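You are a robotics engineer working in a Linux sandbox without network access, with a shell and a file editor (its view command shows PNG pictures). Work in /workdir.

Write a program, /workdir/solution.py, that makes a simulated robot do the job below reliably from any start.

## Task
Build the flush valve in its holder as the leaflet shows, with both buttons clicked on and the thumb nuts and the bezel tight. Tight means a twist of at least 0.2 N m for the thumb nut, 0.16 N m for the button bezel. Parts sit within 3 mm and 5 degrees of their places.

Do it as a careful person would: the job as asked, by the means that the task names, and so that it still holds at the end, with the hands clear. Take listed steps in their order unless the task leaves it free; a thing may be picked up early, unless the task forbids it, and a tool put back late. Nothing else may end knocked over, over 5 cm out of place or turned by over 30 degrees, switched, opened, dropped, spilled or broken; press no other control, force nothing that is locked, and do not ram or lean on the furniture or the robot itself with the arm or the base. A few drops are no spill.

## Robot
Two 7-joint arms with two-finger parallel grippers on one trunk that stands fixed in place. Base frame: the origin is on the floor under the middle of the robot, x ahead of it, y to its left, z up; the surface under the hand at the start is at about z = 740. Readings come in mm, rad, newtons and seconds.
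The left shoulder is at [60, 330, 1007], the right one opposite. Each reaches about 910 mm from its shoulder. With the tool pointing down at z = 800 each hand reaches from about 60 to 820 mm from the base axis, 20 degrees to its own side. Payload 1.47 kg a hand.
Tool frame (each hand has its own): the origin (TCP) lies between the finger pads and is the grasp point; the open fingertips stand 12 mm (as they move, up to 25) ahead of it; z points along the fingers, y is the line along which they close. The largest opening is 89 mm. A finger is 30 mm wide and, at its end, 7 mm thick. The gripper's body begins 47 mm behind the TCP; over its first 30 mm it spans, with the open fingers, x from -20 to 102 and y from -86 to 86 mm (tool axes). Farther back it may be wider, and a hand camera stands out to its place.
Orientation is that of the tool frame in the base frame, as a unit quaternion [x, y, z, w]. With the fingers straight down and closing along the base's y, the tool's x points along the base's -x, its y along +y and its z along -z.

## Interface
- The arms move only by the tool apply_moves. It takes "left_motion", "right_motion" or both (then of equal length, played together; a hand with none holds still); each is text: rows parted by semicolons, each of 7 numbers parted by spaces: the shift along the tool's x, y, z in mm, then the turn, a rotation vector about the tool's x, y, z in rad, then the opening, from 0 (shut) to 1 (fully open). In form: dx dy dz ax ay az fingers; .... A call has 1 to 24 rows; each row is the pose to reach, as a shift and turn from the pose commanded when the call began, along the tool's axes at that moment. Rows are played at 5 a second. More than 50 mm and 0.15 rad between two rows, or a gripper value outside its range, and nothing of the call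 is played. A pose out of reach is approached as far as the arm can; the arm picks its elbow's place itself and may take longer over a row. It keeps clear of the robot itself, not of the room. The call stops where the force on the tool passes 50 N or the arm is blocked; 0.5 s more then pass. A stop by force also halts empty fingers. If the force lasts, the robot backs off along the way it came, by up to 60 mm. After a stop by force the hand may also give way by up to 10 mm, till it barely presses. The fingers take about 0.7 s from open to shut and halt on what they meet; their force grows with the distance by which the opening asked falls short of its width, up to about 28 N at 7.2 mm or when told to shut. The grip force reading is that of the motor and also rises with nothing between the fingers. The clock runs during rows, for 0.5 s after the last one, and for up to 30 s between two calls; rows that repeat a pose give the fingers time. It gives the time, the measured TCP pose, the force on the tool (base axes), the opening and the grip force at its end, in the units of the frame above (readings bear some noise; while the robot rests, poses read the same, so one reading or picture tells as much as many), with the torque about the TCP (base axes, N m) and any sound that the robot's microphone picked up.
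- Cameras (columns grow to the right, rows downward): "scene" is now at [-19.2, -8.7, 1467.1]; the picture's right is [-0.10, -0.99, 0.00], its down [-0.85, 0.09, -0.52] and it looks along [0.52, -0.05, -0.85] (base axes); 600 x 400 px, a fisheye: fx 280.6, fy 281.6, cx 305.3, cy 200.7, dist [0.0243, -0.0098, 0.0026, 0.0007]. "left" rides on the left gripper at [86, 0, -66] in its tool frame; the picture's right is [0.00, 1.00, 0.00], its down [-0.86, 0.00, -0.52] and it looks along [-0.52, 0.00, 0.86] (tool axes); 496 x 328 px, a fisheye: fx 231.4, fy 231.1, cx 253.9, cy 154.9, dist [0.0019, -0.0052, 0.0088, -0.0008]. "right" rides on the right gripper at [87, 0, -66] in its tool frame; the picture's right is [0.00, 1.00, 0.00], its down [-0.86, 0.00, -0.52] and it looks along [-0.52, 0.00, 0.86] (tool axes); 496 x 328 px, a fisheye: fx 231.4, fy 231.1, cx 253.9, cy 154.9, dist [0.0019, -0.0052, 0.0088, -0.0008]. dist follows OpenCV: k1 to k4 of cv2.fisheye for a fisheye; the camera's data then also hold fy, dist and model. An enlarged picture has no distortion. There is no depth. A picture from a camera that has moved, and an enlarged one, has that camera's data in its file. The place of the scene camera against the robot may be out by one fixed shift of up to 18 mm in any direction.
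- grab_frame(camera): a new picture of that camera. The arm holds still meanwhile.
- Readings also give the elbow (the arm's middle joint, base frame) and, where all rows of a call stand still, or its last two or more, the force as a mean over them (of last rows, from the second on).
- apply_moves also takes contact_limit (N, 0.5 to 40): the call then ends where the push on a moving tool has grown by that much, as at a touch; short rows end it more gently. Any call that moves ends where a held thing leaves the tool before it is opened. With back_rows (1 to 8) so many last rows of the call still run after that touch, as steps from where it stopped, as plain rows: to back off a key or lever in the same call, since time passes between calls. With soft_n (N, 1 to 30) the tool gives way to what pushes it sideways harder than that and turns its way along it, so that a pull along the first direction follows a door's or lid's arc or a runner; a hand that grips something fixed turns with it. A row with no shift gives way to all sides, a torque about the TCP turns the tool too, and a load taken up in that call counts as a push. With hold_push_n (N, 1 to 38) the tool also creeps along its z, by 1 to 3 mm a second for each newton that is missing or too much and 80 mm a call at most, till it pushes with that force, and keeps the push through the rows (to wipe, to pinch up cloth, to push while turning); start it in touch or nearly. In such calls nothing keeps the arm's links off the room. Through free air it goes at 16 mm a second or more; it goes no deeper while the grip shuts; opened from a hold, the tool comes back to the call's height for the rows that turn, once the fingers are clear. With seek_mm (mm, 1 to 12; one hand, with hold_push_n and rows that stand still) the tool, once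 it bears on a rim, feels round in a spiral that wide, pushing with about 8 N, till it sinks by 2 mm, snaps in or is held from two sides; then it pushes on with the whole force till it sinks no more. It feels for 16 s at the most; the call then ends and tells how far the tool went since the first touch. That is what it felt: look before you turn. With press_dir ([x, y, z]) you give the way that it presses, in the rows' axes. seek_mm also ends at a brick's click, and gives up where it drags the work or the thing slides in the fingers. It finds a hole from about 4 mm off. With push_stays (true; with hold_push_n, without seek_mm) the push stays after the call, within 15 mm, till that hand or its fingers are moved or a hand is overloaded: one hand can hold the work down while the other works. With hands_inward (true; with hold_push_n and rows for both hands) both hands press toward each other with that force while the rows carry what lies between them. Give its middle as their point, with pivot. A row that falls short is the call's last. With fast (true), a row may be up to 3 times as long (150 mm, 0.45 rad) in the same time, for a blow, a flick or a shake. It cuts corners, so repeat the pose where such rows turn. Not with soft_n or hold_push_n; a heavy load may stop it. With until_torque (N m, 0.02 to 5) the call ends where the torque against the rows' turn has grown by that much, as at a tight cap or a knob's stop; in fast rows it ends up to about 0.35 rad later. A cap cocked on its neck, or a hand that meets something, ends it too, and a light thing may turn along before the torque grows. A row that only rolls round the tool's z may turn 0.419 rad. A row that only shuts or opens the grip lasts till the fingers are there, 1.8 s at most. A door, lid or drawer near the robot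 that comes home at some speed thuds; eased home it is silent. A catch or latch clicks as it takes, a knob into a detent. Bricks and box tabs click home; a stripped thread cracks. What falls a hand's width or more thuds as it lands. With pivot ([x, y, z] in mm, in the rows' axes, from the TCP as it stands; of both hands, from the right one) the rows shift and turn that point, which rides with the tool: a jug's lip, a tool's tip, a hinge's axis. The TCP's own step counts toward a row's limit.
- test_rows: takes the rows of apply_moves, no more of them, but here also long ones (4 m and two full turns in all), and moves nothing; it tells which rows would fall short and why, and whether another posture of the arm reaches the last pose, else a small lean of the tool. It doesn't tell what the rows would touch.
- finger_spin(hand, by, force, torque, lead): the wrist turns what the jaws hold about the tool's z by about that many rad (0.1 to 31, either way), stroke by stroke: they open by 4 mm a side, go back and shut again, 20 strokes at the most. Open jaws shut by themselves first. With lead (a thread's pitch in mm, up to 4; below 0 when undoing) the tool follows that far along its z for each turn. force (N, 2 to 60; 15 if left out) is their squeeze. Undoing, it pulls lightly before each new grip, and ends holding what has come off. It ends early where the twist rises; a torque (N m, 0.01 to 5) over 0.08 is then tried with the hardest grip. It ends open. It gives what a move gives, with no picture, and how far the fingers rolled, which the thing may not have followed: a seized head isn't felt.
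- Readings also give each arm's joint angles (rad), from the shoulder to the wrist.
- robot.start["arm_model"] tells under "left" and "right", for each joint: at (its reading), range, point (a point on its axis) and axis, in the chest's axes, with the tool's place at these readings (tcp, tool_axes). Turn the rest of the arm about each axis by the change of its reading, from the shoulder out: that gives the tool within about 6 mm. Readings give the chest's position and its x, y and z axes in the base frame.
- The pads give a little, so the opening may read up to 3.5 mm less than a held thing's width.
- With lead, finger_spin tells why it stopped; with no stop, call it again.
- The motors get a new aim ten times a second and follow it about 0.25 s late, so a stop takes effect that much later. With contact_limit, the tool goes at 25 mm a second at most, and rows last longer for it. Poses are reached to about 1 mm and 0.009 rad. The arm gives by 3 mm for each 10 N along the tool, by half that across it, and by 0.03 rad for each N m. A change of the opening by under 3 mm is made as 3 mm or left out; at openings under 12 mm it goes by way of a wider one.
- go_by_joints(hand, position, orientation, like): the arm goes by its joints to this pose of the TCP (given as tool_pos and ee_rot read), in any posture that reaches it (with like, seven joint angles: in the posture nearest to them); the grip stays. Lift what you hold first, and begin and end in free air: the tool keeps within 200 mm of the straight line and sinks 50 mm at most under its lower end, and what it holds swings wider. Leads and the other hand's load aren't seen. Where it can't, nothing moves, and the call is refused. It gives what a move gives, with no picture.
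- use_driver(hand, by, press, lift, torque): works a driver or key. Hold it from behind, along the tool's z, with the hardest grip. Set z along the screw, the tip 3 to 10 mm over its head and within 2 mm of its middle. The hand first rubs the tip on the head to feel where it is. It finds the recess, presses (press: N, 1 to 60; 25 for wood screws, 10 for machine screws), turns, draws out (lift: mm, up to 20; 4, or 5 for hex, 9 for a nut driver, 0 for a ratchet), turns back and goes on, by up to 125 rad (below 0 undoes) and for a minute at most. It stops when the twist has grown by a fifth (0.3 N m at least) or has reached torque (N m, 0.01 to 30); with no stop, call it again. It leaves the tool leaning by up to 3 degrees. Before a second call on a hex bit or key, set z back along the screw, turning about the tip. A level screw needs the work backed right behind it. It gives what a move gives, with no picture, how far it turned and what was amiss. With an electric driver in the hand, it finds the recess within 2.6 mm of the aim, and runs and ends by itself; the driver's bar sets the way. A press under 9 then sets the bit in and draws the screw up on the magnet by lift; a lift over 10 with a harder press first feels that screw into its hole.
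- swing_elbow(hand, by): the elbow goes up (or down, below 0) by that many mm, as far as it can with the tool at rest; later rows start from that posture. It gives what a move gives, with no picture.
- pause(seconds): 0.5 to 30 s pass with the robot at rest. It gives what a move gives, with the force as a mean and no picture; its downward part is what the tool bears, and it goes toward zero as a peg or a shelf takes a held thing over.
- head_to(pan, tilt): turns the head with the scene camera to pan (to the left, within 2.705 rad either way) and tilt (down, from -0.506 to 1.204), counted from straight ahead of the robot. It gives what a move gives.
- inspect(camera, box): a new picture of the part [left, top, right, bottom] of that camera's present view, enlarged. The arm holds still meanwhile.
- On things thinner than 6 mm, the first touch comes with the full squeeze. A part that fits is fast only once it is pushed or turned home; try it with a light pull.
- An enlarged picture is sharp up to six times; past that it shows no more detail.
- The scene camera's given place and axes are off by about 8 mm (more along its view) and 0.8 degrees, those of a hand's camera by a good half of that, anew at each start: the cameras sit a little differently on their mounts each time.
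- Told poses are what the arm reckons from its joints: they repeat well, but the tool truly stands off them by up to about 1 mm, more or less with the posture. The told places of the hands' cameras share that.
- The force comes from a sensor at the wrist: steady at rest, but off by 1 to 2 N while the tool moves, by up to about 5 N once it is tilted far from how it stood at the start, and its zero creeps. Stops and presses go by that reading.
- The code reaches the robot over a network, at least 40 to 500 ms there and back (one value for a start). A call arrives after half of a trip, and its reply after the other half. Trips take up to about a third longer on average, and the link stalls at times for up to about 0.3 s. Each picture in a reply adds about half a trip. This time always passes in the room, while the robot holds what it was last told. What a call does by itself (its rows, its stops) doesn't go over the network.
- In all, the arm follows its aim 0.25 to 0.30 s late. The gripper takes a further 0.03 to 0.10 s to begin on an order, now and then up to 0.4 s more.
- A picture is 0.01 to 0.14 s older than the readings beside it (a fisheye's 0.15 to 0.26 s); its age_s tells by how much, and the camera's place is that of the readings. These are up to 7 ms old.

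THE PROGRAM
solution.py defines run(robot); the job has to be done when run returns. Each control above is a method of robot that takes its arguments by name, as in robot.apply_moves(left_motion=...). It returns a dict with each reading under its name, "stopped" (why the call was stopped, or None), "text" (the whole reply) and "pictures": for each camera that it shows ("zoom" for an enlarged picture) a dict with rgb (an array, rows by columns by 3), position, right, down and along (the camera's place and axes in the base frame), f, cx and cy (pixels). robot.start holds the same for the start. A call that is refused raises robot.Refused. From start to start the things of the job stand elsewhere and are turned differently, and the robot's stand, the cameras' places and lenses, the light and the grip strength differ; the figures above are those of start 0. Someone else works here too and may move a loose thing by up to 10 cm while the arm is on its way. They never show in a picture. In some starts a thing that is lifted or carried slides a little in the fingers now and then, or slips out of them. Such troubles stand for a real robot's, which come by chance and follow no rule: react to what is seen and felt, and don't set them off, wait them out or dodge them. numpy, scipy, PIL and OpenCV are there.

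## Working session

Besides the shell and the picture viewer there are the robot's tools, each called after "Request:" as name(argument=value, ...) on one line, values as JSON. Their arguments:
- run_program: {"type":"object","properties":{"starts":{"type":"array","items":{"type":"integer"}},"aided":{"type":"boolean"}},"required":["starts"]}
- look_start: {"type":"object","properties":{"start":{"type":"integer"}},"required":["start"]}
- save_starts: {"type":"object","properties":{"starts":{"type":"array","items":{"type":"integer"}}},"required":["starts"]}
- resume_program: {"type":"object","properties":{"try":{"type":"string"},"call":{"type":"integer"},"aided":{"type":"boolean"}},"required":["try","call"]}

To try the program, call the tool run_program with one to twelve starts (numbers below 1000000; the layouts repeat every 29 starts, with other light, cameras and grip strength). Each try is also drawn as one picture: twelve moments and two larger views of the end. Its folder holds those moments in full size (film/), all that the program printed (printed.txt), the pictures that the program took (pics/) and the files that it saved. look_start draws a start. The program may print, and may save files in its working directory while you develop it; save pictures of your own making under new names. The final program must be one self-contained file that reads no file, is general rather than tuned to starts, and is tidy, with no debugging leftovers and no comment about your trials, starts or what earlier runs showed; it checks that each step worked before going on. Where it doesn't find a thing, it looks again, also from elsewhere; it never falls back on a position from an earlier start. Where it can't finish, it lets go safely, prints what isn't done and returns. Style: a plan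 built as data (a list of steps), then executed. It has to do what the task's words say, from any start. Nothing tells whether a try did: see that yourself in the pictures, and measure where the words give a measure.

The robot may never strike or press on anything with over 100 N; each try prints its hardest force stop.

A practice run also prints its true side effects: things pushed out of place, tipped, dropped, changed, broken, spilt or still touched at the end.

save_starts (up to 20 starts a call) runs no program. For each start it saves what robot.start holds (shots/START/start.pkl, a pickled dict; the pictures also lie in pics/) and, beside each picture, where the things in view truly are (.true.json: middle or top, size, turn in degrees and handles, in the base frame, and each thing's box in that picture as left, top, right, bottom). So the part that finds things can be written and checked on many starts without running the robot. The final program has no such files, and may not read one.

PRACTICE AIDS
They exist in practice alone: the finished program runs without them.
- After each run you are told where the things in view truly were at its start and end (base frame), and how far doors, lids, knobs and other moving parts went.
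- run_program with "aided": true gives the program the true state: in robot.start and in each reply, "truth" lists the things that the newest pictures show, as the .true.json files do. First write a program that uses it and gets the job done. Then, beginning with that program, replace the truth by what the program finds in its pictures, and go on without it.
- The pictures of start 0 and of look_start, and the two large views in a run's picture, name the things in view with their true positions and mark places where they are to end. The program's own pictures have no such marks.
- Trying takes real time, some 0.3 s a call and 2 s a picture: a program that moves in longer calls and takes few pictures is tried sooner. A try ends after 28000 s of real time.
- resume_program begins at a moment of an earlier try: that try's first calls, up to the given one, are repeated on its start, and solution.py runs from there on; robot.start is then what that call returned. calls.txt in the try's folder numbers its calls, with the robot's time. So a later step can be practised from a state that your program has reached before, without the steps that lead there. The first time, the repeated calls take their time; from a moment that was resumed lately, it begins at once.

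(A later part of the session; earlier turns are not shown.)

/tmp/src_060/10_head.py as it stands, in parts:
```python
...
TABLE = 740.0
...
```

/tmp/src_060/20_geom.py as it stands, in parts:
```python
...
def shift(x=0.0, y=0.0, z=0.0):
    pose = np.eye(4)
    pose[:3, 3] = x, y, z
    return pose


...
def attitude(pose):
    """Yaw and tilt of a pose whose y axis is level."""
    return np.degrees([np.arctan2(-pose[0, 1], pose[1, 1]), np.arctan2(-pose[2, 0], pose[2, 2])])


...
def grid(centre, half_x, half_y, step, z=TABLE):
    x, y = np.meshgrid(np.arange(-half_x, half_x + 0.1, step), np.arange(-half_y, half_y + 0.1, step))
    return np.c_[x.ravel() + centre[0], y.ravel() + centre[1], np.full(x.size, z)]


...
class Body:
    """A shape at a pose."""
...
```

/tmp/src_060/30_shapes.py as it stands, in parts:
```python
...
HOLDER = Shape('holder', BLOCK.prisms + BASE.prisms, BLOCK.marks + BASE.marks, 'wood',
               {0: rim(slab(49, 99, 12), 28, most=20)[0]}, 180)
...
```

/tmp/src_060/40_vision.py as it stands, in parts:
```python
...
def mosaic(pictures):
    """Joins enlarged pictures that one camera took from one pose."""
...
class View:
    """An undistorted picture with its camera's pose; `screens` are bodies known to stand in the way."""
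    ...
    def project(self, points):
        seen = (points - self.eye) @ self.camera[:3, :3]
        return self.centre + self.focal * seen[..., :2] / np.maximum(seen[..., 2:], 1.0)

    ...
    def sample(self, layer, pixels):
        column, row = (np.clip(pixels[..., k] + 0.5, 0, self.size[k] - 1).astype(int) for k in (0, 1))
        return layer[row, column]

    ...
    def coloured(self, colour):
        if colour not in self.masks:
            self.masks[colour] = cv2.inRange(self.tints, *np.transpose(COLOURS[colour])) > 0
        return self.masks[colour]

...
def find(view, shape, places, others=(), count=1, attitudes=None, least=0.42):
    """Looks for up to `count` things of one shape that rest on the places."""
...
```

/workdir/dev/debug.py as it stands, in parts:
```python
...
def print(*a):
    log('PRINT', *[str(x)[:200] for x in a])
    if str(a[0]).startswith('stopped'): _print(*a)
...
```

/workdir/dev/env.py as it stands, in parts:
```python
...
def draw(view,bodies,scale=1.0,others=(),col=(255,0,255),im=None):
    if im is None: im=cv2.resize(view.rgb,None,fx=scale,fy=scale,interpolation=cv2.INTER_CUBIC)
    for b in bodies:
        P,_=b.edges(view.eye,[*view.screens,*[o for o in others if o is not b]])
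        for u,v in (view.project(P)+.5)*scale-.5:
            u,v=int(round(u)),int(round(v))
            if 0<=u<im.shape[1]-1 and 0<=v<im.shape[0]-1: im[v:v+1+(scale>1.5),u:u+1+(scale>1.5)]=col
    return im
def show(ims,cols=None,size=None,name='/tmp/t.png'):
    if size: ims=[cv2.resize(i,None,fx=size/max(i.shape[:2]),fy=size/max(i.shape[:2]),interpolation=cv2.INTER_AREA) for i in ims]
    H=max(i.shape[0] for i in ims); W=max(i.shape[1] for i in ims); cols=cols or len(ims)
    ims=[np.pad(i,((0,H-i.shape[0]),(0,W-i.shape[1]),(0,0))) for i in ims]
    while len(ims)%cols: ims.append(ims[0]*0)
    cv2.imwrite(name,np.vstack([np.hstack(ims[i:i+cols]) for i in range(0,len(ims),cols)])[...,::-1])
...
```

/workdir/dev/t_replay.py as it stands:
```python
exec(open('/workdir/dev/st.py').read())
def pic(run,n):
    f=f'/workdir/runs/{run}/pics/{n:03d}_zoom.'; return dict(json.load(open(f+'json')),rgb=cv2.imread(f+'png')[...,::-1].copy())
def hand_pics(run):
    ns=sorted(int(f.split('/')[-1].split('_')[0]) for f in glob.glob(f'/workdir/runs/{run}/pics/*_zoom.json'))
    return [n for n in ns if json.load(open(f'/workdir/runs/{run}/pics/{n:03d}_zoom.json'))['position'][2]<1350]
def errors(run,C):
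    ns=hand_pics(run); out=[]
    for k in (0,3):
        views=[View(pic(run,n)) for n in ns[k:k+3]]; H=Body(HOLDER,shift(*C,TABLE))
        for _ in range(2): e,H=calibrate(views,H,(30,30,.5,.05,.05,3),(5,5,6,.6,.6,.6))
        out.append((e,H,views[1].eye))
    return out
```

```bash
cd /workdir; cat > /tmp/c.py <<'E'
exec(open('/workdir/dev/t_replay.py').read())
run='060_start4377'; H=Body(HOLDER,shift(595,95,TABLE)); ims=[]
ns=sorted(int(f.split('/')[-1].split('_')[0]) for f in glob.glob(f'/workdir/runs/{run}/pics/*_zoom.json')); print(ns[:26])
views=[View(mosaic([pic(run,n) for n in ns[:6]]))]+[View(pic(run,n)) for n in hand_pics(run)[:6]]
for v in views:
    t=v.sample(v.tints,v.project(H.spots)); r=find(v,HOLDER,grid(H.origin,45,45,3),attitudes=[(0,0)],least=0.0)
    print(np.median(t,0),'share %.2f'%v.sample(v.coloured('wood'),v.project(H.spots)).mean(),[(b.origin,attitude(b.pose),b.rating) for b in r])
f=find(views[0],HOLDER,grid((580,0),330,400,5),least=0.2); print([(b.origin,attitude(b.pose),b.rating) for b in f])
show([draw(views[0],f)[250:900,500:1300]]+[v.rgb for v in views[1:]],cols=4,size=330)
E
python /tmp/c.py
```

```text
[10, 11, 12, 13, 14, 15, 21, 26, 31, 44, 49, 54, 59, 60, 61, 62, 63, 64, 71, 76, 81, 93, 98, 102, 112, 113]
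[ 0.3  -0.24  0.06] share 0.45 [(array([592.15,  88.87, 740.  ]), array([-0.87,  0.  ]), 0.5074644684791565)]
[ 0.36 -0.32  0.25] share 0.90 [(array([593.21,  98.53, 740.  ]), array([0.33, 0.  ]), 0.6719574928283691)]
[ 0.34 -0.3   0.26] share 0.85 [(array([589.83,  93.12, 740.  ]), array([0.3, 0. ]), 0.6296132206916809)]
[ 0.38 -0.35  0.14] share 0.85 [(array([595.57,  90.54, 740.  ]), array([0.37, 0.  ]), 0.7158260345458984)]
[ 0.12 -0.07  0.07] share 0.00 []
[ 0.11 -0.11  0.07] share 0.00 []
[ 0.11 -0.12  0.09] share 0.00 []
[(array([592.13,  89.34, 740.  ]), array([-0.93,  0.  ]), 0.4968388080596924)]
```

View /tmp/t.png

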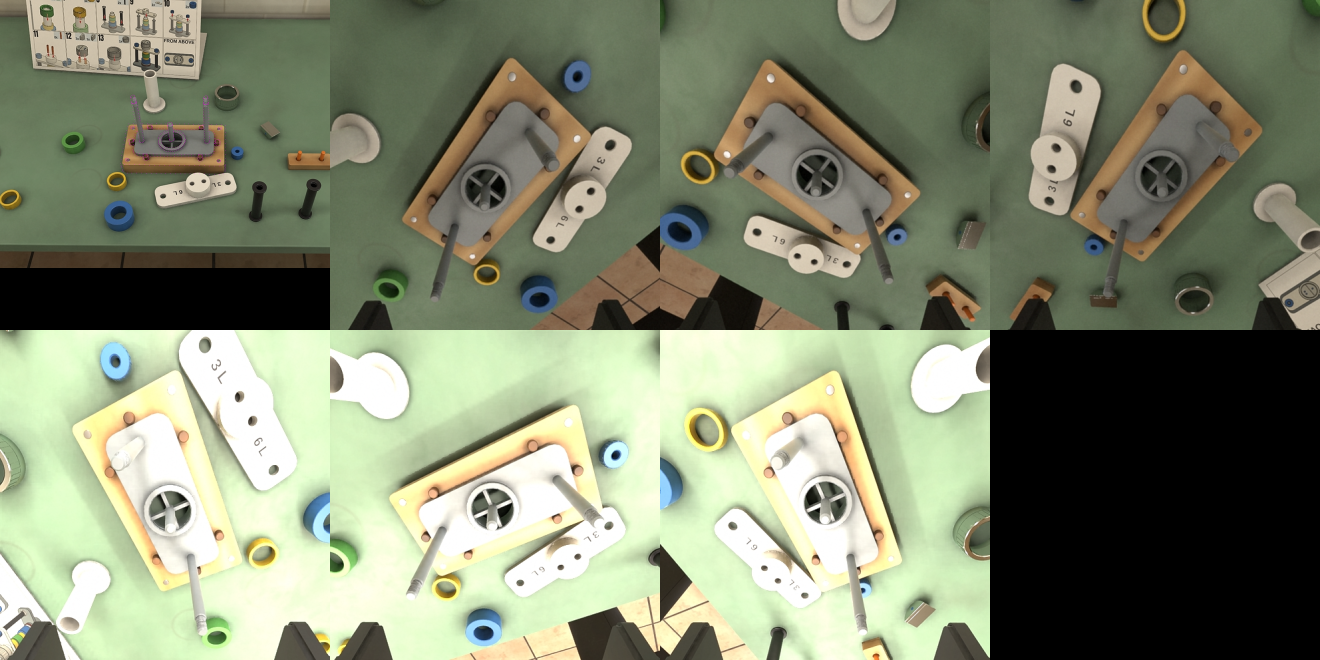

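```bash
cd /workdir; cat > /tmp/d.py <<'E'
exec(open('/workdir/dev/t_replay.py').read())
run='060_start4377'
print([(n,np.median(pic(run,n)['rgb'].reshape(-1,3),0).astype(int).tolist()) for n in hand_pics(run)])
seen={}
for d in sorted(glob.glob('/workdir/runs/*_start*')):
    r=d.split('/')[-1]; s=int(r.split('start')[1].split('_')[0])
    try: ns=hand_pics(r)
    except Exception: continue
    if len(ns)>=6 and int(r[:3])>=30 and ns[0]<40:
        try: seen[s]=[int(np.median(pic(r,n)['rgb'][...,1])) for n in (ns[1],ns[4])]
        except Exception: pass
print(len(seen),sorted(x for v in seen.values() for x in v))
print({s:v for s,v in seen.items() if max(v)>165 or min(v)<85})
ims=[cv2.imread(f'/workdir/runs/{r}/pics/000_{c}.png')[...,::-1] for r in (run,'058_start2057') for c in ('left','right','scene')]
show(ims,cols=3,size=400)
E
python /tmp/d.py
```

```text
[(21, [99, 109, 84]), (26, [104, 114, 87]), (31, [95, 106, 81]), (44, [227, 252, 199]), (49, [222, 245, 194]), (54, [220, 241, 190]), (71, [109, 120, 93]), (76, [92, 101, 77]), (81, [103, 115, 88]), (93, [203, 224, 177]), (98, [216, 238, 188]), (102, [211, 231, 182]), (123, [90, 100, 76]), (128, [105, 115, 88]), (132, [96, 107, 82]), (144, [196, 217, 171]), (148, [214, 237, 187]), (153, [216, 237, 187]), (171, [94, 104, 80]), (175, [92, 101, 77]), (180, [88, 98, 75]), (191, [222, 246, 195]), (195, [237, 254, 207]), (199, [222, 243, 192])]
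108 [88, 90, 90, 90, 92, 92, 94, 94, 96, 97, 97, 97, 97, 98, 98, 99, 99, 99, 99, 99, 100, 100, 100, 100, 101, 101, 101, 101, 102, 102, 102, 103, 103, 103, 103, 104, 104, 104, 104, 105, 105, 105, 105, 105, 106, 106, 107, 107, 107, 107, 107, 108, 108, 108, 108, 108, 108, 108, 109, 109, 109, 109, 109, 110, 110, 110, 110, 110, 110, 110, 110, 110, 111, 111, 111, 111, 111, 111, 112, 112, 112, 112, 112, 112, 112, 113, 113, 113, 114, 114, 114, 114, 114, 115, 115, 115, 115, 115, 115, 116, 116, 116, 116, 116, 116, 116, 116, 116, 116, 117, 117, 117, 117, 117, 117, 117, 117, 117, 117, 117, 117, 118, 118, 118, 118, 118, 118, 119, 119, 119, 119, 119, 119, 119, 119, 120, 120, 120, 120, 120, 120, 120, 120, 121, 121, 121, 121, 121, 121, 121, 122, 122, 122, 123, 123, 123, 124, 124, 124, 124, 124, 125, 125, 125, 125, 125, 125, 125, 126, 126, 126, 126, 126, 127, 127, 127, 127, 127, 127, 127, 127, 128, 128, 129, 129, 129, 129, 129, 129, 129, 130, 130, 130, 131, 131, 133, 133, 134, 134, 136, 136, 136, 137, 137, 138, 138, 138, 139, 139, 140, 141, 143, 145, 150, 168, 245]
{9: [168, 125], 4377: [114, 245]}
```

View /tmp/t.png

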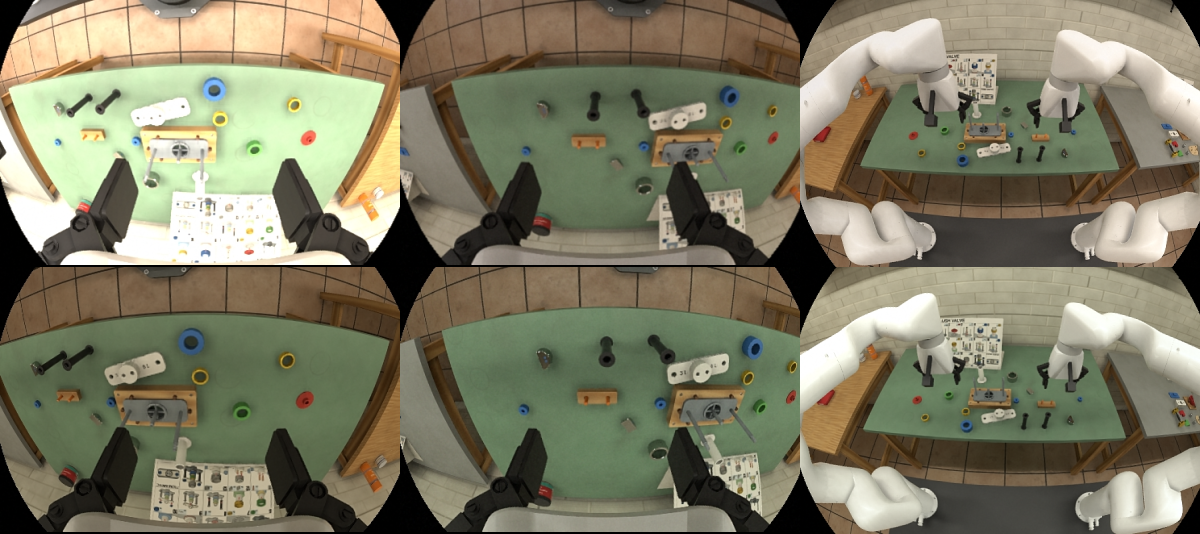

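Request:
save_starts(starts=[5000,5001,5002,5003,5004,5005,5006,5007,5008,5009,5010,5011,5012,5013,5014,5015,5016,5017,5018,5019])

```text
shots/5000: start.pkl, pics/000_scene.true.json, pics/000_right.true.json, pics/000_left.true.json
shots/5001: start.pkl, pics/000_scene.true.json, pics/000_right.true.json, pics/000_left.true.json
shots/5002: start.pkl, pics/000_scene.true.json, pics/000_right.true.json, pics/000_left.true.json
shots/5003: start.pkl, pics/000_scene.true.json, pics/000_right.true.json, pics/000_left.true.json
shots/5004: start.pkl, pics/000_scene.true.json, pics/000_right.true.json, pics/000_left.true.json
shots/5005: start.pkl, pics/000_scene.true.json, pics/000_right.true.json, pics/000_left.true.json
shots/5006: start.pkl, pics/000_scene.true.json, pics/000_right.true.json, pics/000_left.true.json
shots/5007: start.pkl, pics/000_scene.true.json, pics/000_right.true.json, pics/000_left.true.json
shots/5008: start.pkl, pics/000_scene.true.json, pics/000_right.true.json, pics/000_left.true.json
shots/5009: start.pkl, pics/000_scene.true.json, pics/000_right.true.json, pics/000_left.true.json
shots/5010: start.pkl, pics/000_scene.true.json, pics/000_right.true.json, pics/000_left.true.json
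shots/5011: start.pkl, pics/000_scene.true.json, pics/000_right.true.json, pics/000_left.true.json
shots/5012: start.pkl, pics/000_scene.true.json, pics/000_right.true.json, pics/000_left.true.json
shots/5013: start.pkl, pics/000_scene.true.json, pics/000_right.true.json, pics/000_left.true.json
shots/5014: start.pkl, pics/000_scene.true.json, pics/000_right.true.json, pics/000_left.true.json
shots/5015: start.pkl, pics/000_scene.true.json, pics/000_right.true.json, pics/000_left.true.json
shots/5016: start.pkl, pics/000_scene.true.json, pics/000_right.true.json, pics/000_left.true.json
shots/5017: start.pkl, pics/000_scene.true.json, pics/000_right.true.json, pics/000_left.true.json
shots/5018: start.pkl, pics/000_scene.true.json, pics/000_right.true.json, pics/000_left.true.json
shots/5019: start.pkl, pics/000_scene.true.json, pics/000_right.true.json, pics/000_left.true.json
```

```bash
cd /workdir; cmp solution.py /tmp/solution_060.py && echo same; wc solution.py; ls dev/src; ls
```

```text
same
  2348  13476 113764 solution.py
10_head.py
20_geom.py
30_shapes.py
35_gripper.py
40_vision.py
50_arm.py
60_table.py
70_planner.py
80_job.py
90_plan.py
dev
pics
runs
shots
solution.py
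start0
```

```bash
cd /workdir; cat dev/src/40_vision.py
```

```text
# ---------------------------------------------------------------- seeing

# Ranges of redness, blueness and lightness (logarithmic), each measured against the table top.
COLOURS = {
    'table': ((-0.08, 0.08), (-0.1, 0.1), (-1.0, 0.6)),
    'red': ((0.7, 2.0), (-0.9, -0.15), (-1.5, 0.5)),
    'orange': ((0.55, 1.5), (-2.5, -0.5), (-1.5, 0.7)),
    'wood': ((0.3, 0.64), (-1.0, -0.25), (-0.8, 0.8)),
    'yellow': ((0.15, 0.6), (-2.5, -0.42), (-0.8, 0.9)),
    'green': ((-0.6, -0.09), (-0.8, -0.08), (-0.8, 0.6)),
    'blue': ((-0.8, 0.05), (0.3, 1.5), (-1.0, 0.7)),
    'white': ((0.08, 0.34), (-0.18, 0.25), (-0.3, 2.0)),
    'black': ((-0.12, 0.4), (-0.2, 0.3), (-3.0, -0.3)),
    'hole': ((-0.5, 0.8), (-0.8, 0.6), (-5.0, -1.3)),
    'chrome': ((0.07, 0.6), (-0.6, 0.9), (-1.3, 2.0)),
}
FAR = 1e5
REACHES = (4, 2.5, 1.5, 1.0, 0.7)
SWELL = 0.15


def camera_pose(picture):
    pose = shift(*picture['position'])
    pose[:3, :3] = Rotation.from_matrix(np.c_[picture['right'], picture['down'], picture['along']]).as_matrix()
    return pose


def mosaic(pictures):
    """Joins enlarged pictures that one camera took from one pose."""
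    focal = max(picture['f'] for picture in pictures)
    spans = np.array([[(np.array(corner) - (picture['cx'], picture['cy'])) / picture['f'] * focal
                       for corner in ((0, 0), picture['rgb'].shape[1::-1])] for picture in pictures])
    first = spans[:, 0].min(0)
    size = tuple(int(n) for n in spans[:, 1].max(0) - first)
    total, weight = np.zeros((*size[::-1], 3), np.float32), np.full(size[::-1], 1e-6, np.float32)
    for picture, span in zip(pictures, spans):
        warp = np.c_[np.eye(2) * focal / picture['f'], span[0] - first]
        inner = np.pad(np.ones(np.array(picture['rgb'].shape[:2]) - 4, np.uint8), 2)
        share = cv2.warpAffine(cv2.distanceTransform(inner, cv2.DIST_L1, 3), warp, size)
        total += cv2.warpAffine(picture['rgb'], warp, size, flags=cv2.INTER_CUBIC) * share[..., None]
        weight += share
    total /= weight[..., None]
    return dict(pictures[0], rgb=cv2.convertScaleAbs(total), f=focal, cx=-first[0], cy=-first[1])


class View:
    """An undistorted picture with its camera's pose; `screens` are bodies known to stand in the way."""

    def __init__(self, picture, error=np.eye(4), screens=()):
        self.rgb, self.focal = picture['rgb'], picture['f']
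        self.centre = np.array([picture['cx'], picture['cy']])
        self.size = np.array(self.rgb.shape[1::-1])
        self.told = camera_pose(picture)
        self.camera = self.told @ error
        self.screens = list(screens)
        self.image = cv2.GaussianBlur(np.float32(self.rgb), (0, 0), 0.8)
        self.flows, self.masks = {}, {}

    @property
    def eye(self):
        return self.camera[:3, 3]

    def project(self, points):
        seen = (points - self.eye) @ self.camera[:3, :3]
        return self.centre + self.focal * seen[..., :2] / np.maximum(seen[..., 2:], 1.0)

    def scale(self, point):
        """Pixels to a millimetre at a point."""
        return self.focal / max((point - self.eye) @ self.camera[:3, 2], 1.0)

    def inside(self, pixels, border=3):
        within = np.abs(pixels - (self.size - 1) / 2) <= (self.size - 1) / 2 - border
        return within[..., 0] & within[..., 1]

    def sample(self, layer, pixels):
        column, row = (np.clip(pixels[..., k] + 0.5, 0, self.size[k] - 1).astype(int) for k in (0, 1))
        return layer[row, column]

    def across(self, points, directions):
        """The pixels of points on edges, and the unit normals of those edges in the picture."""
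        pixels = self.project(points)
        return pixels, unit(self.project(points + 0.05 * directions) - pixels)[..., ::-1] * [1, -1]

    @cached_property
    def tints(self):
        """The redness, blueness and lightness of each pixel."""
        tints = cv2.transform(np.log(self.image + 4), np.array([[1, -1, 0], [-0.5, -0.5, 1], [1 / 3, 1 / 3, 1 / 3]]))
        some = tints[::3, ::3].reshape(-1, 3)
        some = some[(some[:, 0] < -0.04) & (some[:, 1] < 0.05) & (some[:, 2] > 3.3)]
        tints -= np.median(some, 0) if len(some) > 100 else (-0.14, -0.17, 4.7)
        return tints

    def coloured(self, colour):
        if colour not in self.masks:
            self.masks[colour] = cv2.inRange(self.tints, *np.transpose(COLOURS[colour])) > 0
        return self.masks[colour]

    def density(self, mask, points, size):
        """How much of a mask lies about each of the points, over the breadth of a thing of that size."""
        blurred = cv2.GaussianBlur(np.float32(mask), (0, 0), 0.25 * size * self.scale(points.mean(0)))
        pixels = self.project(points)
        return self.sample(blurred, pixels) * self.inside(pixels)

    def outreach(self, bodies=()):
        """For each pixel, the level distance up to which the bodies leave the view free."""
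        patches = []
        for body in (*self.screens, *bodies):
            for prism in body.shape.prisms:
                corners = carry(body.pose, prism.corners)
                distance = 0.0 if body in self.screens else norm((corners - self.eye)[:, :2], axis=1).min()
                patches.append((distance, np.int32(np.rint(np.clip(self.project(corners), -1e4, 1e4)))))
        free = np.full(self.size[::-1], FAR, np.float32)
        for distance, pixels in sorted(patches, key=lambda patch: -patch[0]):
            cv2.fillConvexPoly(free, cv2.convexHull(pixels), distance)
        return cv2.erode(free, np.ones((3, 3)))

    def shows(self, points, pixels, free):
        distances = np.hypot(points[..., 0] - self.eye[0], points[..., 1] - self.eye[1])
        return self.inside(pixels) & (self.sample(free, pixels) > distances)

    @cached_property
    def grain(self):
        """The usual colour step between neighbouring pixels where there is no edge."""
        return max(float(np.median(norm(self.image[::4, 1:] - self.image[::4, :-1], axis=-1))), 0.6)

    def flow(self, blur):
        """The direction of nearby edges, as cosine and sine of twice their normal's angle."""
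        if blur not in self.flows:
            flow, strength = np.zeros((*self.size[::-1], 2), np.float32), np.zeros(self.size[::-1], np.float32)
            for channel in np.moveaxis(self.image, -1, 0):
                dx, dy = (cv2.Sobel(channel, -1, *order, scale=1 / 8) for order in ((1, 0), (0, 1)))
                flow[..., 0] += dx * dx - dy * dy
                flow[..., 1] += 2 * dx * dy
                strength += dx * dx + dy * dy
            for layer in (flow, strength):
                cv2.GaussianBlur(layer, (0, 0), blur, dst=layer)
            flow /= strength[..., None] + (2.5 * self.grain) ** 2
            self.flows[blur] = np.float16(flow)
        return self.flows[blur]

    def match(self, body, others, reach):
        """Looks for the body's edges within `reach` of where they should show.

        Gives the edge points, the way in which each is seen to lie off, by how much, and how clearly.
        """
        points, directions = body.edges(self.eye, [*self.screens, *others])
        pixels, normals = self.across(points, directions)
        keep = self.inside(pixels)
        points, pixels, normals = points[keep], pixels[keep], normals[keep]
        if not len(points):
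            return points, points, np.zeros(0), np.zeros(0)
        span = max(reach * self.scale(body.ball[0]), 1.5)
        offsets = np.arange(-np.ceil(span) - 1, np.ceil(span) + 1.1, 0.5)
        line = pixels[:, None] + offsets[:, None] * normals[:, None]
        along = (normals[:, ::-1] * [1, -1])[:, None]
        profile = sum(cv2.remap(self.image, np.float32(line + k * along), None, cv2.INTER_CUBIC,
                                borderMode=cv2.BORDER_REPLICATE) for k in (-1.5, 0, 1.5)) / 3
        steps, offsets = norm(profile[:, 2:] - profile[:, :-2], axis=-1), offsets[1:-1]
        peaks = np.zeros(steps.shape, bool)
        peaks[:, 1:-1] = (steps[:, 1:-1] >= steps[:, :-2]) & (steps[:, 1:-1] > steps[:, 2:])
        best = np.argmax(peaks * steps * np.exp(-(offsets / span) ** 2), 1).clip(1, len(offsets) - 2)
        each = np.arange(len(best))
        before, at, after = (steps[each, best + k] for k in (-1, 0, 1))
        found = offsets[best] + 0.25 * np.clip((before - after) / np.minimum(before - 2 * at + after, -1e-6), -2, 2)
        clear = peaks[each, best] * np.clip(at / self.grain / 3 - 0.6, 0, 1)
        seen = (points - self.eye) @ self.camera[:3, :3]
        ways = np.c_[normals, -(normals * seen[:, :2]).sum(1) / seen[:, 2]] @ self.camera[:3, :3].T
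        return points, ways, found * seen[:, 2] / self.focal, clear

    def support(self, body, others=()):
        """The share of the body's visible edges that the picture bears out."""
        points, _, misses, clear = self.match(body, others, 0.8)
        close = np.abs(misses) < max(0.6, 1.0 / self.scale(body.ball[0]))
        return float((clear * close).sum() / max(len(points), 12))


class Stereo(list):
    """Several views that are matched as one."""

    def match(self, body, others, reach):
        return [np.concatenate(parts) for parts in zip(*(view.match(body, others, reach) for view in self))]


def levers(points, ways, frame):
    """How far each point moves along its way for a small twist about a frame."""
    axes = frame[:3, :3]
    return np.c_[ways @ axes, np.radians(np.cross(points - frame[:3, 3], ways) @ axes)]


def trust(misses, clear, reach):
    """Weights that discount stray edges, and allow for neighbouring points erring together."""
    weights = clear / (1 + (3 * misses / reach) ** 2)
    return weights / 0.12 ** 2 * min(1.0, 25 / max(len(misses), 1))


def improve(guess, slack, terms):
    """One Gauss-Newton step; `slack` tells how far each unknown may stray from zero."""
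    normal = np.diag(1 / np.maximum(slack, 1e-4) ** 2)
    pull = -normal @ guess
    for jacobian, misses, weights in terms:
        normal = normal + jacobian.T @ (jacobian * weights[:, None])
        pull = pull + jacobian.T @ (misses * weights)
    return guess + np.linalg.solve(normal, pull)


def fit(view, body, slack, others=(), frame=None, reaches=REACHES):
    """Moves a body, by a twist about the frame, until its edges lie on those of the picture.

    A seventh unknown lets blur and shadow swell its outline, which would otherwise pass for nearness.
    """
    frame = shift(*body.origin) if frame is None else frame
    guess, fitted = np.zeros(7), body
    for reach in reaches:
        points, ways, misses, clear = view.match(fitted, others, reach)
        outward = np.sign(((points - fitted.ball[0]) * ways).sum(1))
        jacobian, stepped = np.c_[levers(points, ways, frame), outward], guess
        for _ in range(3):
            left = misses - jacobian @ (stepped - guess)
            stepped = improve(stepped, np.r_[slack, SWELL], [(jacobian, left, trust(left, clear, reach))])
        guess = stepped
        fitted = body.moved(frame @ twist(guess[:6]) @ inv(frame) @ body.pose)
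    return fitted


def calibrate(views, holder, holder_slack, camera_slack):
    """Finds how a camera truly sits on its mount from its views of the holder; corrects the views."""
    slack = np.r_[camera_slack, holder_slack, np.tile([0.3, 0.3, 0.3, 0.05, 0.05, 0.05], len(views))]
    guess, fitted = np.zeros(len(slack)), holder
    for view in views:
        view.camera = view.told
    # Each view is first fitted alone, since the told camera may be off by more than the edges' spacing.
    cameras = []
    for view in views:
        rough = find(view, HOLDER, grid(holder.origin, 45, 45, 3), attitudes=[attitude(holder.pose)], least=0.0)
        if not rough:
            raise Trouble('the holder does not show where it should')
        alone = fit(view, rough[0], (9, 9, 9, 2, 2, 2), reaches=(6, 5, 4, 3, 2, 1.5, 1))
        cameras.append(holder.pose @ inv(alone.pose) @ view.told)
    matches = []
    for view, camera in zip(views, cameras):
        view.camera = camera
        matches.append(view.match(holder, (), 0.8))
        if view.support(holder) < 0.4:
            raise Trouble('the holder does not look as it should')
    for _ in range(6):
        fitted, terms = holder.pose @ twist(guess[6:12]), []
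        for k, (view, camera, (points, ways, misses, clear)) in enumerate(zip(views, cameras, matches)):
            own = slice(12 + 6 * k, 18 + 6 * k)
            view.camera = view.told @ twist(guess[:6]) @ twist(guess[own])
            expected = carry(camera @ inv(view.camera) @ fitted @ inv(holder.pose), points)
            jacobian = np.zeros((len(points), len(guess)))
            jacobian[:, :6] = jacobian[:, own] = -levers(points, ways, camera)
            jacobian[:, 6:12] = levers(points, ways, holder.pose)
            terms.append((jacobian, misses - ((expected - points) * ways).sum(1), trust(misses, clear, 0.8)))
        guess = improve(guess, slack, terms)
    return twist(guess[:6]), holder.moved(holder.pose @ twist(guess[6:12]))


def attitudes_of(shape, fallen=False):
    """The yaws and tilts in which to look for a thing; a round one is taken to stand unless it has fallen."""
    step = 360 / np.ceil(max(24, 0.5 * shape.size))
    return [(yaw, tilt) for tilt in shape.rests if shape.period or bool(tilt) == fallen
            for yaw in (np.arange(0, shape.period or 360, step) if shape.period or tilt % 180 else [0])]


def find(view, shape, places, others=(), count=1, attitudes=None, least=0.42):
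    """Looks for up to `count` things of one shape that rest on the places."""
    free = view.outreach([other for other in others if not nested(shape, other.shape)])
    coloured = view.coloured(shape.colour)
    places = near_colour(view, coloured & (free == FAR), shape, places)
    tried = []
    for yaw, tilt in attitudes_of(shape) if attitudes is None else attitudes:
        tilt = shape.rest_near(tilt)
        resting = shape.resting(yaw, tilt)
        share = colour_share(view, coloured, free, places[:, None] + carry(resting, shape.rests[tilt]))
        enough = share > np.clip(share.max(initial=0) - 0.2, 0.3, 0.6)
        likely, share = places[enough], share[enough]
        cells = np.unique(likely[:, :2] // 60, axis=0, return_inverse=True)[1].ravel()
        for cell in range(cells.max(initial=-1) + 1):
            group = likely[cells == cell]
            scores = edge_scores(view, Body(shape, shift(*group.mean(0)) @ resting), group - group.mean(0), free)
            scores *= share[cells == cell]
            tried.append((scores.max(), tilt, Body(shape, shift(*group[scores.argmax()]) @ resting)))
    rated, seeds = [], []
    for score, tilt, body in sorted(tried, key=lambda entry: -entry[0]):
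        if score > 0.15 and len(seeds) < 2 * count + 6 and not any(alike(body, seed) for seed in seeds):
            seeds.append(body)
            body = fit(view, body, (6, 6, 0, 0, 0, 12 if shape.period or tilt % 180 else 0), others)
            body.rating = rate(view, body, others, free, coloured)
            rated.append(body)
    found = []
    for body in sorted(rated, key=lambda body: -merit(view, body, others)):
        if body.rating > least and len(found) < count and not any(overlap(body, other) for other in [*found, *others]):
            found.append(body)
    return found


def leanings(shape):
    """Yaws and tilts that cover all the ways in which a thing can lean."""
    if shape.period:
        return attitudes_of(shape)[::2]
    step, steepest = np.clip(1000 / shape.size, 10, 22), 90 if shape.reversible else 180
    return [(yaw, tilt) for tilt in np.linspace(0, steepest, int(steepest / step) + 2)
            for yaw in np.linspace(0, 360, int(360 / step * np.sin(np.radians(tilt))) + 1, endpoint=False)]


def straightened(body):
    """The body with its y axis level, if it is round or nearly lies so; and at rest on the table, if it nearly is."""
    shape, (yaw, tilt), (x, y, z) = body.shape, attitude(body.pose), body.pose[:3, 2]
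    if not shape.period:
        yaw, tilt = np.degrees([np.arctan2(y, x), np.arctan2(np.hypot(x, y), z)])
    elif abs(body.pose[2, 1]) > 4 / shape.size:
        return body
    if body.bounds[0][2] < TABLE + 3 and abs(wrap(tilt - shape.rest_near(tilt))) < 220 / shape.size:
        return body.moved(shift(*body.middle[:2], TABLE) @ shape.resting(yaw, shape.rest_near(tilt)))
    return body.moved(shift(*body.middle) @ shape.centred(yaw, tilt))


def is_borne(body, others):
    """Whether a body touches the table or another thing."""
    gap = body.bounds[0][2] - TABLE
    return gap > -4 and min(gap, clearance(body.skin, others)) < 5


def find_perched(views, masks, shape, near, others):
    """Finds a thing that may lean or lie on others, from several views and the pixels in each that may be its own."""
    steps = np.linspace(-1, 1, 13) * (10 + 0.2 * shape.size)
    offsets, frees, tried = np.array(list(product(steps, repeat=3))), [view.outreach() for view in views], []
    for yaw, tilt in leanings(shape):
        body = Body(shape, shift(*near) @ shape.centred(yaw, tilt))
        share = sum(colour_share(*each, offsets[:, None] + body.spots) for each in zip(views, masks, frees))
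        likely = np.argsort(-share)[:200]
        scores = share[likely] * sum(edge_scores(view, body, offsets[likely], free) for view, free in zip(views, frees))
        tried.append((scores.max(), body.moved(shift(*offsets[likely[scores.argmax()]]) @ body.pose)))
    ranked, rated = [body for _, body in sorted(tried, key=lambda entry: -entry[0])], []
    for way_up in (True, False):
        for body in [body for body in ranked if (body.pose[2, 2] > -0.1) == way_up][:12]:
            body = fit(Stereo(views), body, (6, 6, 6, 15, 15, 15), others, shift(*body.middle), (6, 4, *REACHES))
            body = straightened(body.reversed() if shape.reversible and body.pose[2, 2] < 0 else body)
            edges = [len(body.edges(view.eye, others)[0]) + 1 for view in views]
            body.rating = np.average([rate(view, body, others, free, mask)
                                      for view, free, mask in zip(views, frees, masks)], weights=edges)
            exposed = max(count / (len(body.edges(view.eye)[0]) + 1) for count, view in zip(edges, views))
            body.rating *= min(1, exposed / 0.75) * is_borne(body, others)
            rated.append((np.dot([merit(view, body, others) - 0.25 for view in views], edges), body))
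    return max(rated, key=lambda entry: entry[0])[1]


def rate(view, body, others, free=None, coloured=None):
    """How well the picture bears out a body, by its edges and its colour."""
    if free is None:
        free, coloured = view.outreach(), view.coloured(body.shape.colour)
    return view.support(body, others) * min(1.0, 0.35 + colour_share(view, coloured, free, body.spots[None])[0])


def mirroring(view, body):
    """The share of a chrome thing that mirrors the table where it should, and the room where it should."""
    points, normals = body.shape.prisms[0].facets
    points, normals = carry(body.pose, points), normals @ body.pose[:3, :3].T
    rays = unit(points - view.eye)
    facing = -(rays * normals).sum(1)
    rise = rays[:, 2] + 2 * facing * normals[:, 2]
    right = view.sample(view.coloured('chrome') | view.coloured('hole'), view.project(points)) == (rise > 0)
    return np.average(right, weights=np.maximum(facing, 0) * (np.abs(rise) > 0.25) + 1e-9)


def merit(view, body, others):
    """Its rating, weighted by the signs that tell which way round it is."""
    if not body.shape.telltale:
        return body.rating
    signs = view.support(Body(body.shape.telltale, body.pose), [body, *others])
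    for colour, spots in body.shape.patches.items():
        spots = carry(body.pose, spots)
        signs += (view.sample(view.coloured(colour), view.project(spots)) & ~body.hides(spots, view.eye)).mean()
    usual = -45 < attitude(body.pose)[1] < 135
    shine = mirroring(view, body) ** 1.5 if body.shape.patches else 0.75
    return body.rating * (1 + 0.4 * signs) * shine * (1 if usual else 0.88)


def follow(view, body, tool):
    """Finds how a part sits in the fingers. It may have slid or swung between them, though seldom far."""
    def fitted(change):
        start = body.moved(frame @ change @ inv(frame) @ body.pose)
        seen = fit(view, start, (2, 0.6, 1.5, 0.7, 2.5, 2.5 if body.shape.period else 0.3), (),
                   frame @ shift(*change[:3, 3]), REACHES[1:])
        seen.rating = view.support(seen)
        return seen

    def likelihood(seen):
        change = untwist(inv(frame) @ seen.pose @ inv(body.pose) @ frame)
        return seen.rating - 0.015 * norm(change[:3]) - 0.008 * norm(change[3:])

    frame, slides = tool @ shift(z=18), grid((0, 0), 12, 15, 1.5, 0)[:, [0, 2, 1]]
    tried, free = [fitted(np.eye(4))], view.outreach()
    for swing in range(-24, 25, 4) if tried[0].rating < 0.85 else ():
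        swung = body.moved(frame @ turn(y=swing) @ inv(frame) @ body.pose)
        scores = edge_scores(view, swung, slides @ tool[:3, :3].T, free) - 0.006 * norm(slides, axis=1)
        tried.append(fitted(shift(*slides[scores.argmax()]) @ turn(y=swing)))
    return max(tried, key=likelihood)


def find_on_guide(view, expected, others, stops, highest):
    """Finds a part that can only stand higher or lower than expected, most likely by one of the `stops`."""
    aside = unit(np.cross(expected.origin - view.eye, [0, 0, 1]))
    slack = (0.8, 0.8, 2, 0.5, 0.5, 3 if expected.shape.period else 0)
    tried = []
    for height, offset in (*product(set(stops), (0, -2, 2)), *product(np.arange(min(stops) + 4, highest + 3, 4), [0])):
        body = fit(view, expected.moved(shift(*offset * aside[:2], height) @ expected.pose), slack, others,
                   reaches=REACHES[1:])
        body.rating = rate(view, body, others) - 0.06 * (height not in stops) - 0.01 * abs(offset)
        tried.append(body)
    return max(tried, key=lambda body: body.rating)


def in_plain_view(view, body, others):
    return (view.inside(view.project(body.corners)).all()
            and len(body.edges(view.eye, [*view.screens, *others])[0]) > 0.8 * len(body.edges(view.eye)[0]))


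def on_bare_top(view, shape, places, others):
    """Those of the places about which the table top shows, unlike about look-alikes on the floor or the leaflet."""
    middles = places + [0, 0, shape.height / 2]
    radii = (norm(np.ptp(shape.corners, axis=0)) / 2 + 3) * view.focal / norm(middles - view.eye, axis=1)
    pixels = view.project(middles)[:, None] + radii[:, None, None] * disc(1)[::2]
    bare, covered = (view.inside(pixels) & view.sample(mask, pixels)
                     for mask in (view.coloured('table'), view.outreach(others) < FAR))
    return places[(bare.sum(1) > 3) & ((bare | covered).sum(1) > 9)]


def near_colour(view, coloured, shape, places):
    """Those of the places that show in the picture and have enough of the colour about them."""
    middles = places + [0, 0, min(shape.height / 2, 25)]
    pixels = view.project(middles)
    half = 0.7 * shape.size * view.focal / norm(middles - view.eye, axis=1)
    (left, top), (right, bottom) = (np.clip(pixels + side * half[:, None], 0, view.size).astype(int).T
                                    for side in (-1, 1))
    sums = cv2.integral(np.uint8(coloured))
    amount = sums[bottom, right] - sums[top, right] - sums[bottom, left] + sums[top, left]
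    return places[view.inside(pixels, -20) & (amount > 0.08 * half ** 2)]


def colour_share(view, coloured, free, spots):
    """For each row of spots, the share that has the right colour; zero where too few of them show."""
    pixels = view.project(spots)
    shown = view.shows(spots, pixels, free)
    count = shown.sum(1)
    return (view.sample(coloured, pixels) * shown).sum(1) / np.maximum(count, 1) * (count >= 0.5 * spots.shape[1])


def edge_scores(view, body, offsets, free):
    """How well the picture's edges run along the body's own when it is moved by each offset."""
    points, directions = body.edges(view.eye)
    every = len(points) // 60 + 1
    normals = view.across(points[::every], directions[::every])[1]
    points = points[::every] + offsets[:, None]
    pixels = view.project(points)
    flow = view.sample(view.flow(round(float(np.clip(1.2 * view.scale(body.origin), 1, 6)))), pixels)
    agree = flow[..., 0] * (normals[:, 0] ** 2 - normals[:, 1] ** 2) + flow[..., 1] * 2 * normals.prod(-1)
    shown = view.shows(points, pixels, free)
    return (agree * shown).sum(1) / np.maximum(shown.sum(1), 0.7 * shown.shape[1])


def alike(a, b):
    agreement = (a.pose[:3, :3] * b.pose[:3, :3]).sum(0)
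    return norm(a.middle - b.middle) < 9 and min(agreement if a.shape.period else agreement[2:]) > 0.9


def nested(a, b):
    return {a, b} == {ROD, RACK}


def overlap(a, b):
    return not nested(a.shape, b.shape) and min(a.clearance(b.ball[0][None]), b.clearance(a.ball[0][None]),
                                                a.clearance(b.corners) + 4, b.clearance(a.corners) + 4) < 0
```

```bash
cd /workdir; python dev/last.py 060; cat dev/last.py; cat dev/zooms.py; cat /tmp/c.py; cat dev/t_replay.py; cat dev/st.py
```

```text
import sys,glob,cv2,numpy as np
ims=[]
def tile(f,label):
    im=cv2.imread(f); h,w=im.shape[:2]; s=330/max(h,w); im=cv2.resize(im,None,fx=s,fy=s,interpolation=cv2.INTER_AREA)
    t=np.zeros((330,330,3),np.uint8); t[:im.shape[0],:im.shape[1]]=im[:330,:330]; cv2.putText(t,label,(4,18),0,0.6,(0,255,255),2); return t
def zooms(d): return sorted(glob.glob(d+'pics/*_zoom.png'),key=lambda f:int(f.split('/')[-1].split('_')[0]))
for d in sorted(glob.glob(f'/workdir/runs/{sys.argv[1]}_*/')):
    ims.append(tile(zooms(d)[-1],d.split('/')[-2]))
for a in sys.argv[2:]:
    r,k=a.split(':'); ims.append(tile(zooms(f'/workdir/runs/{r}/')[int(k)],a))
while len(ims)%4: ims.append(0*ims[0])
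cv2.imwrite('/tmp/t.png',np.vstack([np.hstack(ims[i:i+4]) for i in range(0,len(ims),4)]))
# zooms.py RUN_startN FROM TO : tiles of a try's enlarged pictures, by index
import sys,glob,cv2,json,numpy as np
d=f'/workdir/runs/{sys.argv[1]}/'; Z=sorted(glob.glob(d+'pics/*_zoom.png'),key=lambda f:int(f.split('/')[-1].split('_')[0]))
Z=[(k,f) for k,f in enumerate(Z) if json.load(open(f[:-3]+'json'))['position'][2]<1350]
a=int(sys.argv[2]); b=int(sys.argv[3]) or None; S=int(sys.argv[4]) if sys.argv[4:] else 220; n=1320//S; ims=[]
for k,f in Z[a:b]:
    im=cv2.imread(f); h,w=im.shape[:2]; s=S/max(h,w); im=cv2.resize(im,None,fx=s,fy=s,interpolation=cv2.INTER_AREA)
    t=np.zeros((S,S,3),np.uint8); t[:im.shape[0],:im.shape[1]]=im[:S,:S]; cv2.putText(t,f.split('/')[-1][:-9],(4,18),0,0.6,(0,255,255),2); ims.append(t)
print(len(Z))
while len(ims)%n: ims.append(0*ims[0])
cv2.imwrite('/tmp/t.png',np.vstack([np.hstack(ims[i:i+n]) for i in range(0,len(ims),n)]))
exec(open('/workdir/dev/t_replay.py').read())
run='060_start4377'; H=Body(HOLDER,shift(595,95,TABLE)); ims=[]
ns=sorted(int(f.split('/')[-1].split('_')[0]) for f in glob.glob(f'/workdir/runs/{run}/pics/*_zoom.json')); print(ns[:26])
views=[View(mosaic([pic(run,n) for n in ns[:6]]))]+[View(pic(run,n)) for n in hand_pics(run)[:6]]
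for v in views:
    t=v.sample(v.tints,v.project(H.spots)); r=find(v,HOLDER,grid(H.origin,45,45,3),attitudes=[(0,0)],least=0.0)
    print(np.median(t,0),'share %.2f'%v.sample(v.coloured('wood'),v.project(H.spots)).mean(),[(b.origin,attitude(b.pose),b.rating) for b in r])
f=find(views[0],HOLDER,grid((580,0),330,400,5),least=0.2); print([(b.origin,attitude(b.pose),b.rating) for b in f])
show([draw(views[0],f)[250:900,500:1300]]+[v.rgb for v in views[1:]],cols=4,size=330)
exec(open('/workdir/dev/st.py').read())
def pic(run,n):
    f=f'/workdir/runs/{run}/pics/{n:03d}_zoom.'; return dict(json.load(open(f+'json')),rgb=cv2.imread(f+'png')[...,::-1].copy())
def hand_pics(run):
    ns=sorted(int(f.split('/')[-1].split('_')[0]) for f in glob.glob(f'/workdir/runs/{run}/pics/*_zoom.json'))
    return [n for n in ns if json.load(open(f'/workdir/runs/{run}/pics/{n:03d}_zoom.json'))['position'][2]<1350]
def errors(run,C):
    ns=hand_pics(run); out=[]
    for k in (0,3):
        views=[View(pic(run,n)) for n in ns[k:k+3]]; H=Body(HOLDER,shift(*C,TABLE))
        for _ in range(2): e,H=calibrate(views,H,(30,30,.5,.05,.05,3),(5,5,6,.6,.6,.6))
        out.append((e,H,views[1].eye))
    return out
exec(open('/workdir/dev/env.py').read())
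import pickle
_SHAPES = {v.name: v for v in list(globals().values()) if isinstance(v, Shape) and v is not HOLDER}
_src=open('/workdir/dev/debug.py').read(); exec(_src[_src.index('def _table(S):'):_src.index('_RESUME = None')])
class FakeLink:
    def __init__(s,n=0): s.readings=pickle.load(open(f'/workdir/shots/{n}/start.pkl','rb'))
def load_state(run,i):
    S=pickle.load(open(sorted(glob.glob(f'/workdir/runs/{run}*/state{i:02d}.pkl'),key=len)[0],'rb')); L=FakeLink()
    return _table(S),[Arm(L,'left'),Arm(L,'right')],S
def load_view(run,i):
    D=pickle.load(open(sorted(glob.glob(f'/workdir/runs/{run}*/v{i:04d}.pkl'),key=len)[0],'rb')); T=D['told']
    v=View(dict(rgb=cv2.imdecode(D['png'],1),f=D['f'],cx=D['c'][0],cy=D['c'][1],position=T[:3,3],right=T[:3,0],down=T[:3,1],along=T[:3,2]),inv(T)@D['camera'],[Body(fingers(round(D['w'])),D['tool'])])
    return v,(_table(D['state']) if D['state']['open'] else None),D
import re
def cases(kind,name='',runs=('03','04','05')):
    out=[]
    for d in sorted(sum((glob.glob(f'/workdir/runs/{r}*/') for r in runs),[])):
        for l in (open(d+'log.txt') if glob.glob(d+'log.txt') else ()):
            if l[11:].strip().startswith(kind+' ') and name in l and glob.glob(d+'v%04d.pkl'%int(l[:4])): r=d.split('/')[-2]; out.append((r,int(l[:4]),l))
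    return out
def truth_of(D,b):
    c=[t for t in D['truth'] if t['name']==b.shape.name]
    return min(c,key=lambda t:norm(np.array(t['centre'])-b.ball[0])) if c else None
import json
def overviews(run):
    """[(call, view, table state after)]"""
    d=glob.glob(f'/workdir/runs/{run}/')[0]; tiles=[]
    for f in sorted(glob.glob(d+'pics/*_zoom.json'),key=lambda f:int(f.split('/')[-1].split('_')[0])):
        j=json.load(open(f))
        if j['position'][2]>1350: tiles.append((f,j))
    calls=[int(l[:4]) for l in open(d+'log.txt') if l[11:].startswith('survey')]
    out=[]
    for k,c in enumerate(calls):
        if len(tiles)<6*k+6: break
        vs=sorted(int(f[-8:-4]) for f in glob.glob(d+'v*.pkl')); n=min([v for v in vs if v>c] or [vs[-1]])
        D=pickle.load(open(d+'v%04d.pkl'%n,'rb'))
        v=View(mosaic([dict(j,rgb=cv2.imread(f[:-4]+'png')[...,::-1].copy()) for f,j in tiles[6*k:6*k+6]]),D['state']['head'])
        out.append((c,v,_table(D['state'])))
    return out
def true_body(t):
    s=_SHAPES[t['name']]
    return t
def exam_case(run,n):
    ns=[k for k in sorted(int(f[-8:-4]) for f in glob.glob(f'/workdir/runs/{run}/v*.pkl')) if k<=n][-3:]
    L=[load_view(run,k) for k in ns]; return [l[0] for l in L],L[-1][1],L[-1][2]
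def held_case(r,n):
    v,tb,D=load_view(r,n)
    L=[a['load'] for a in D['state']['arms'] if a['load']][0]
    return v,tb,D,Body(_SHAPES[L[0]],D['tool']@L[1])
```

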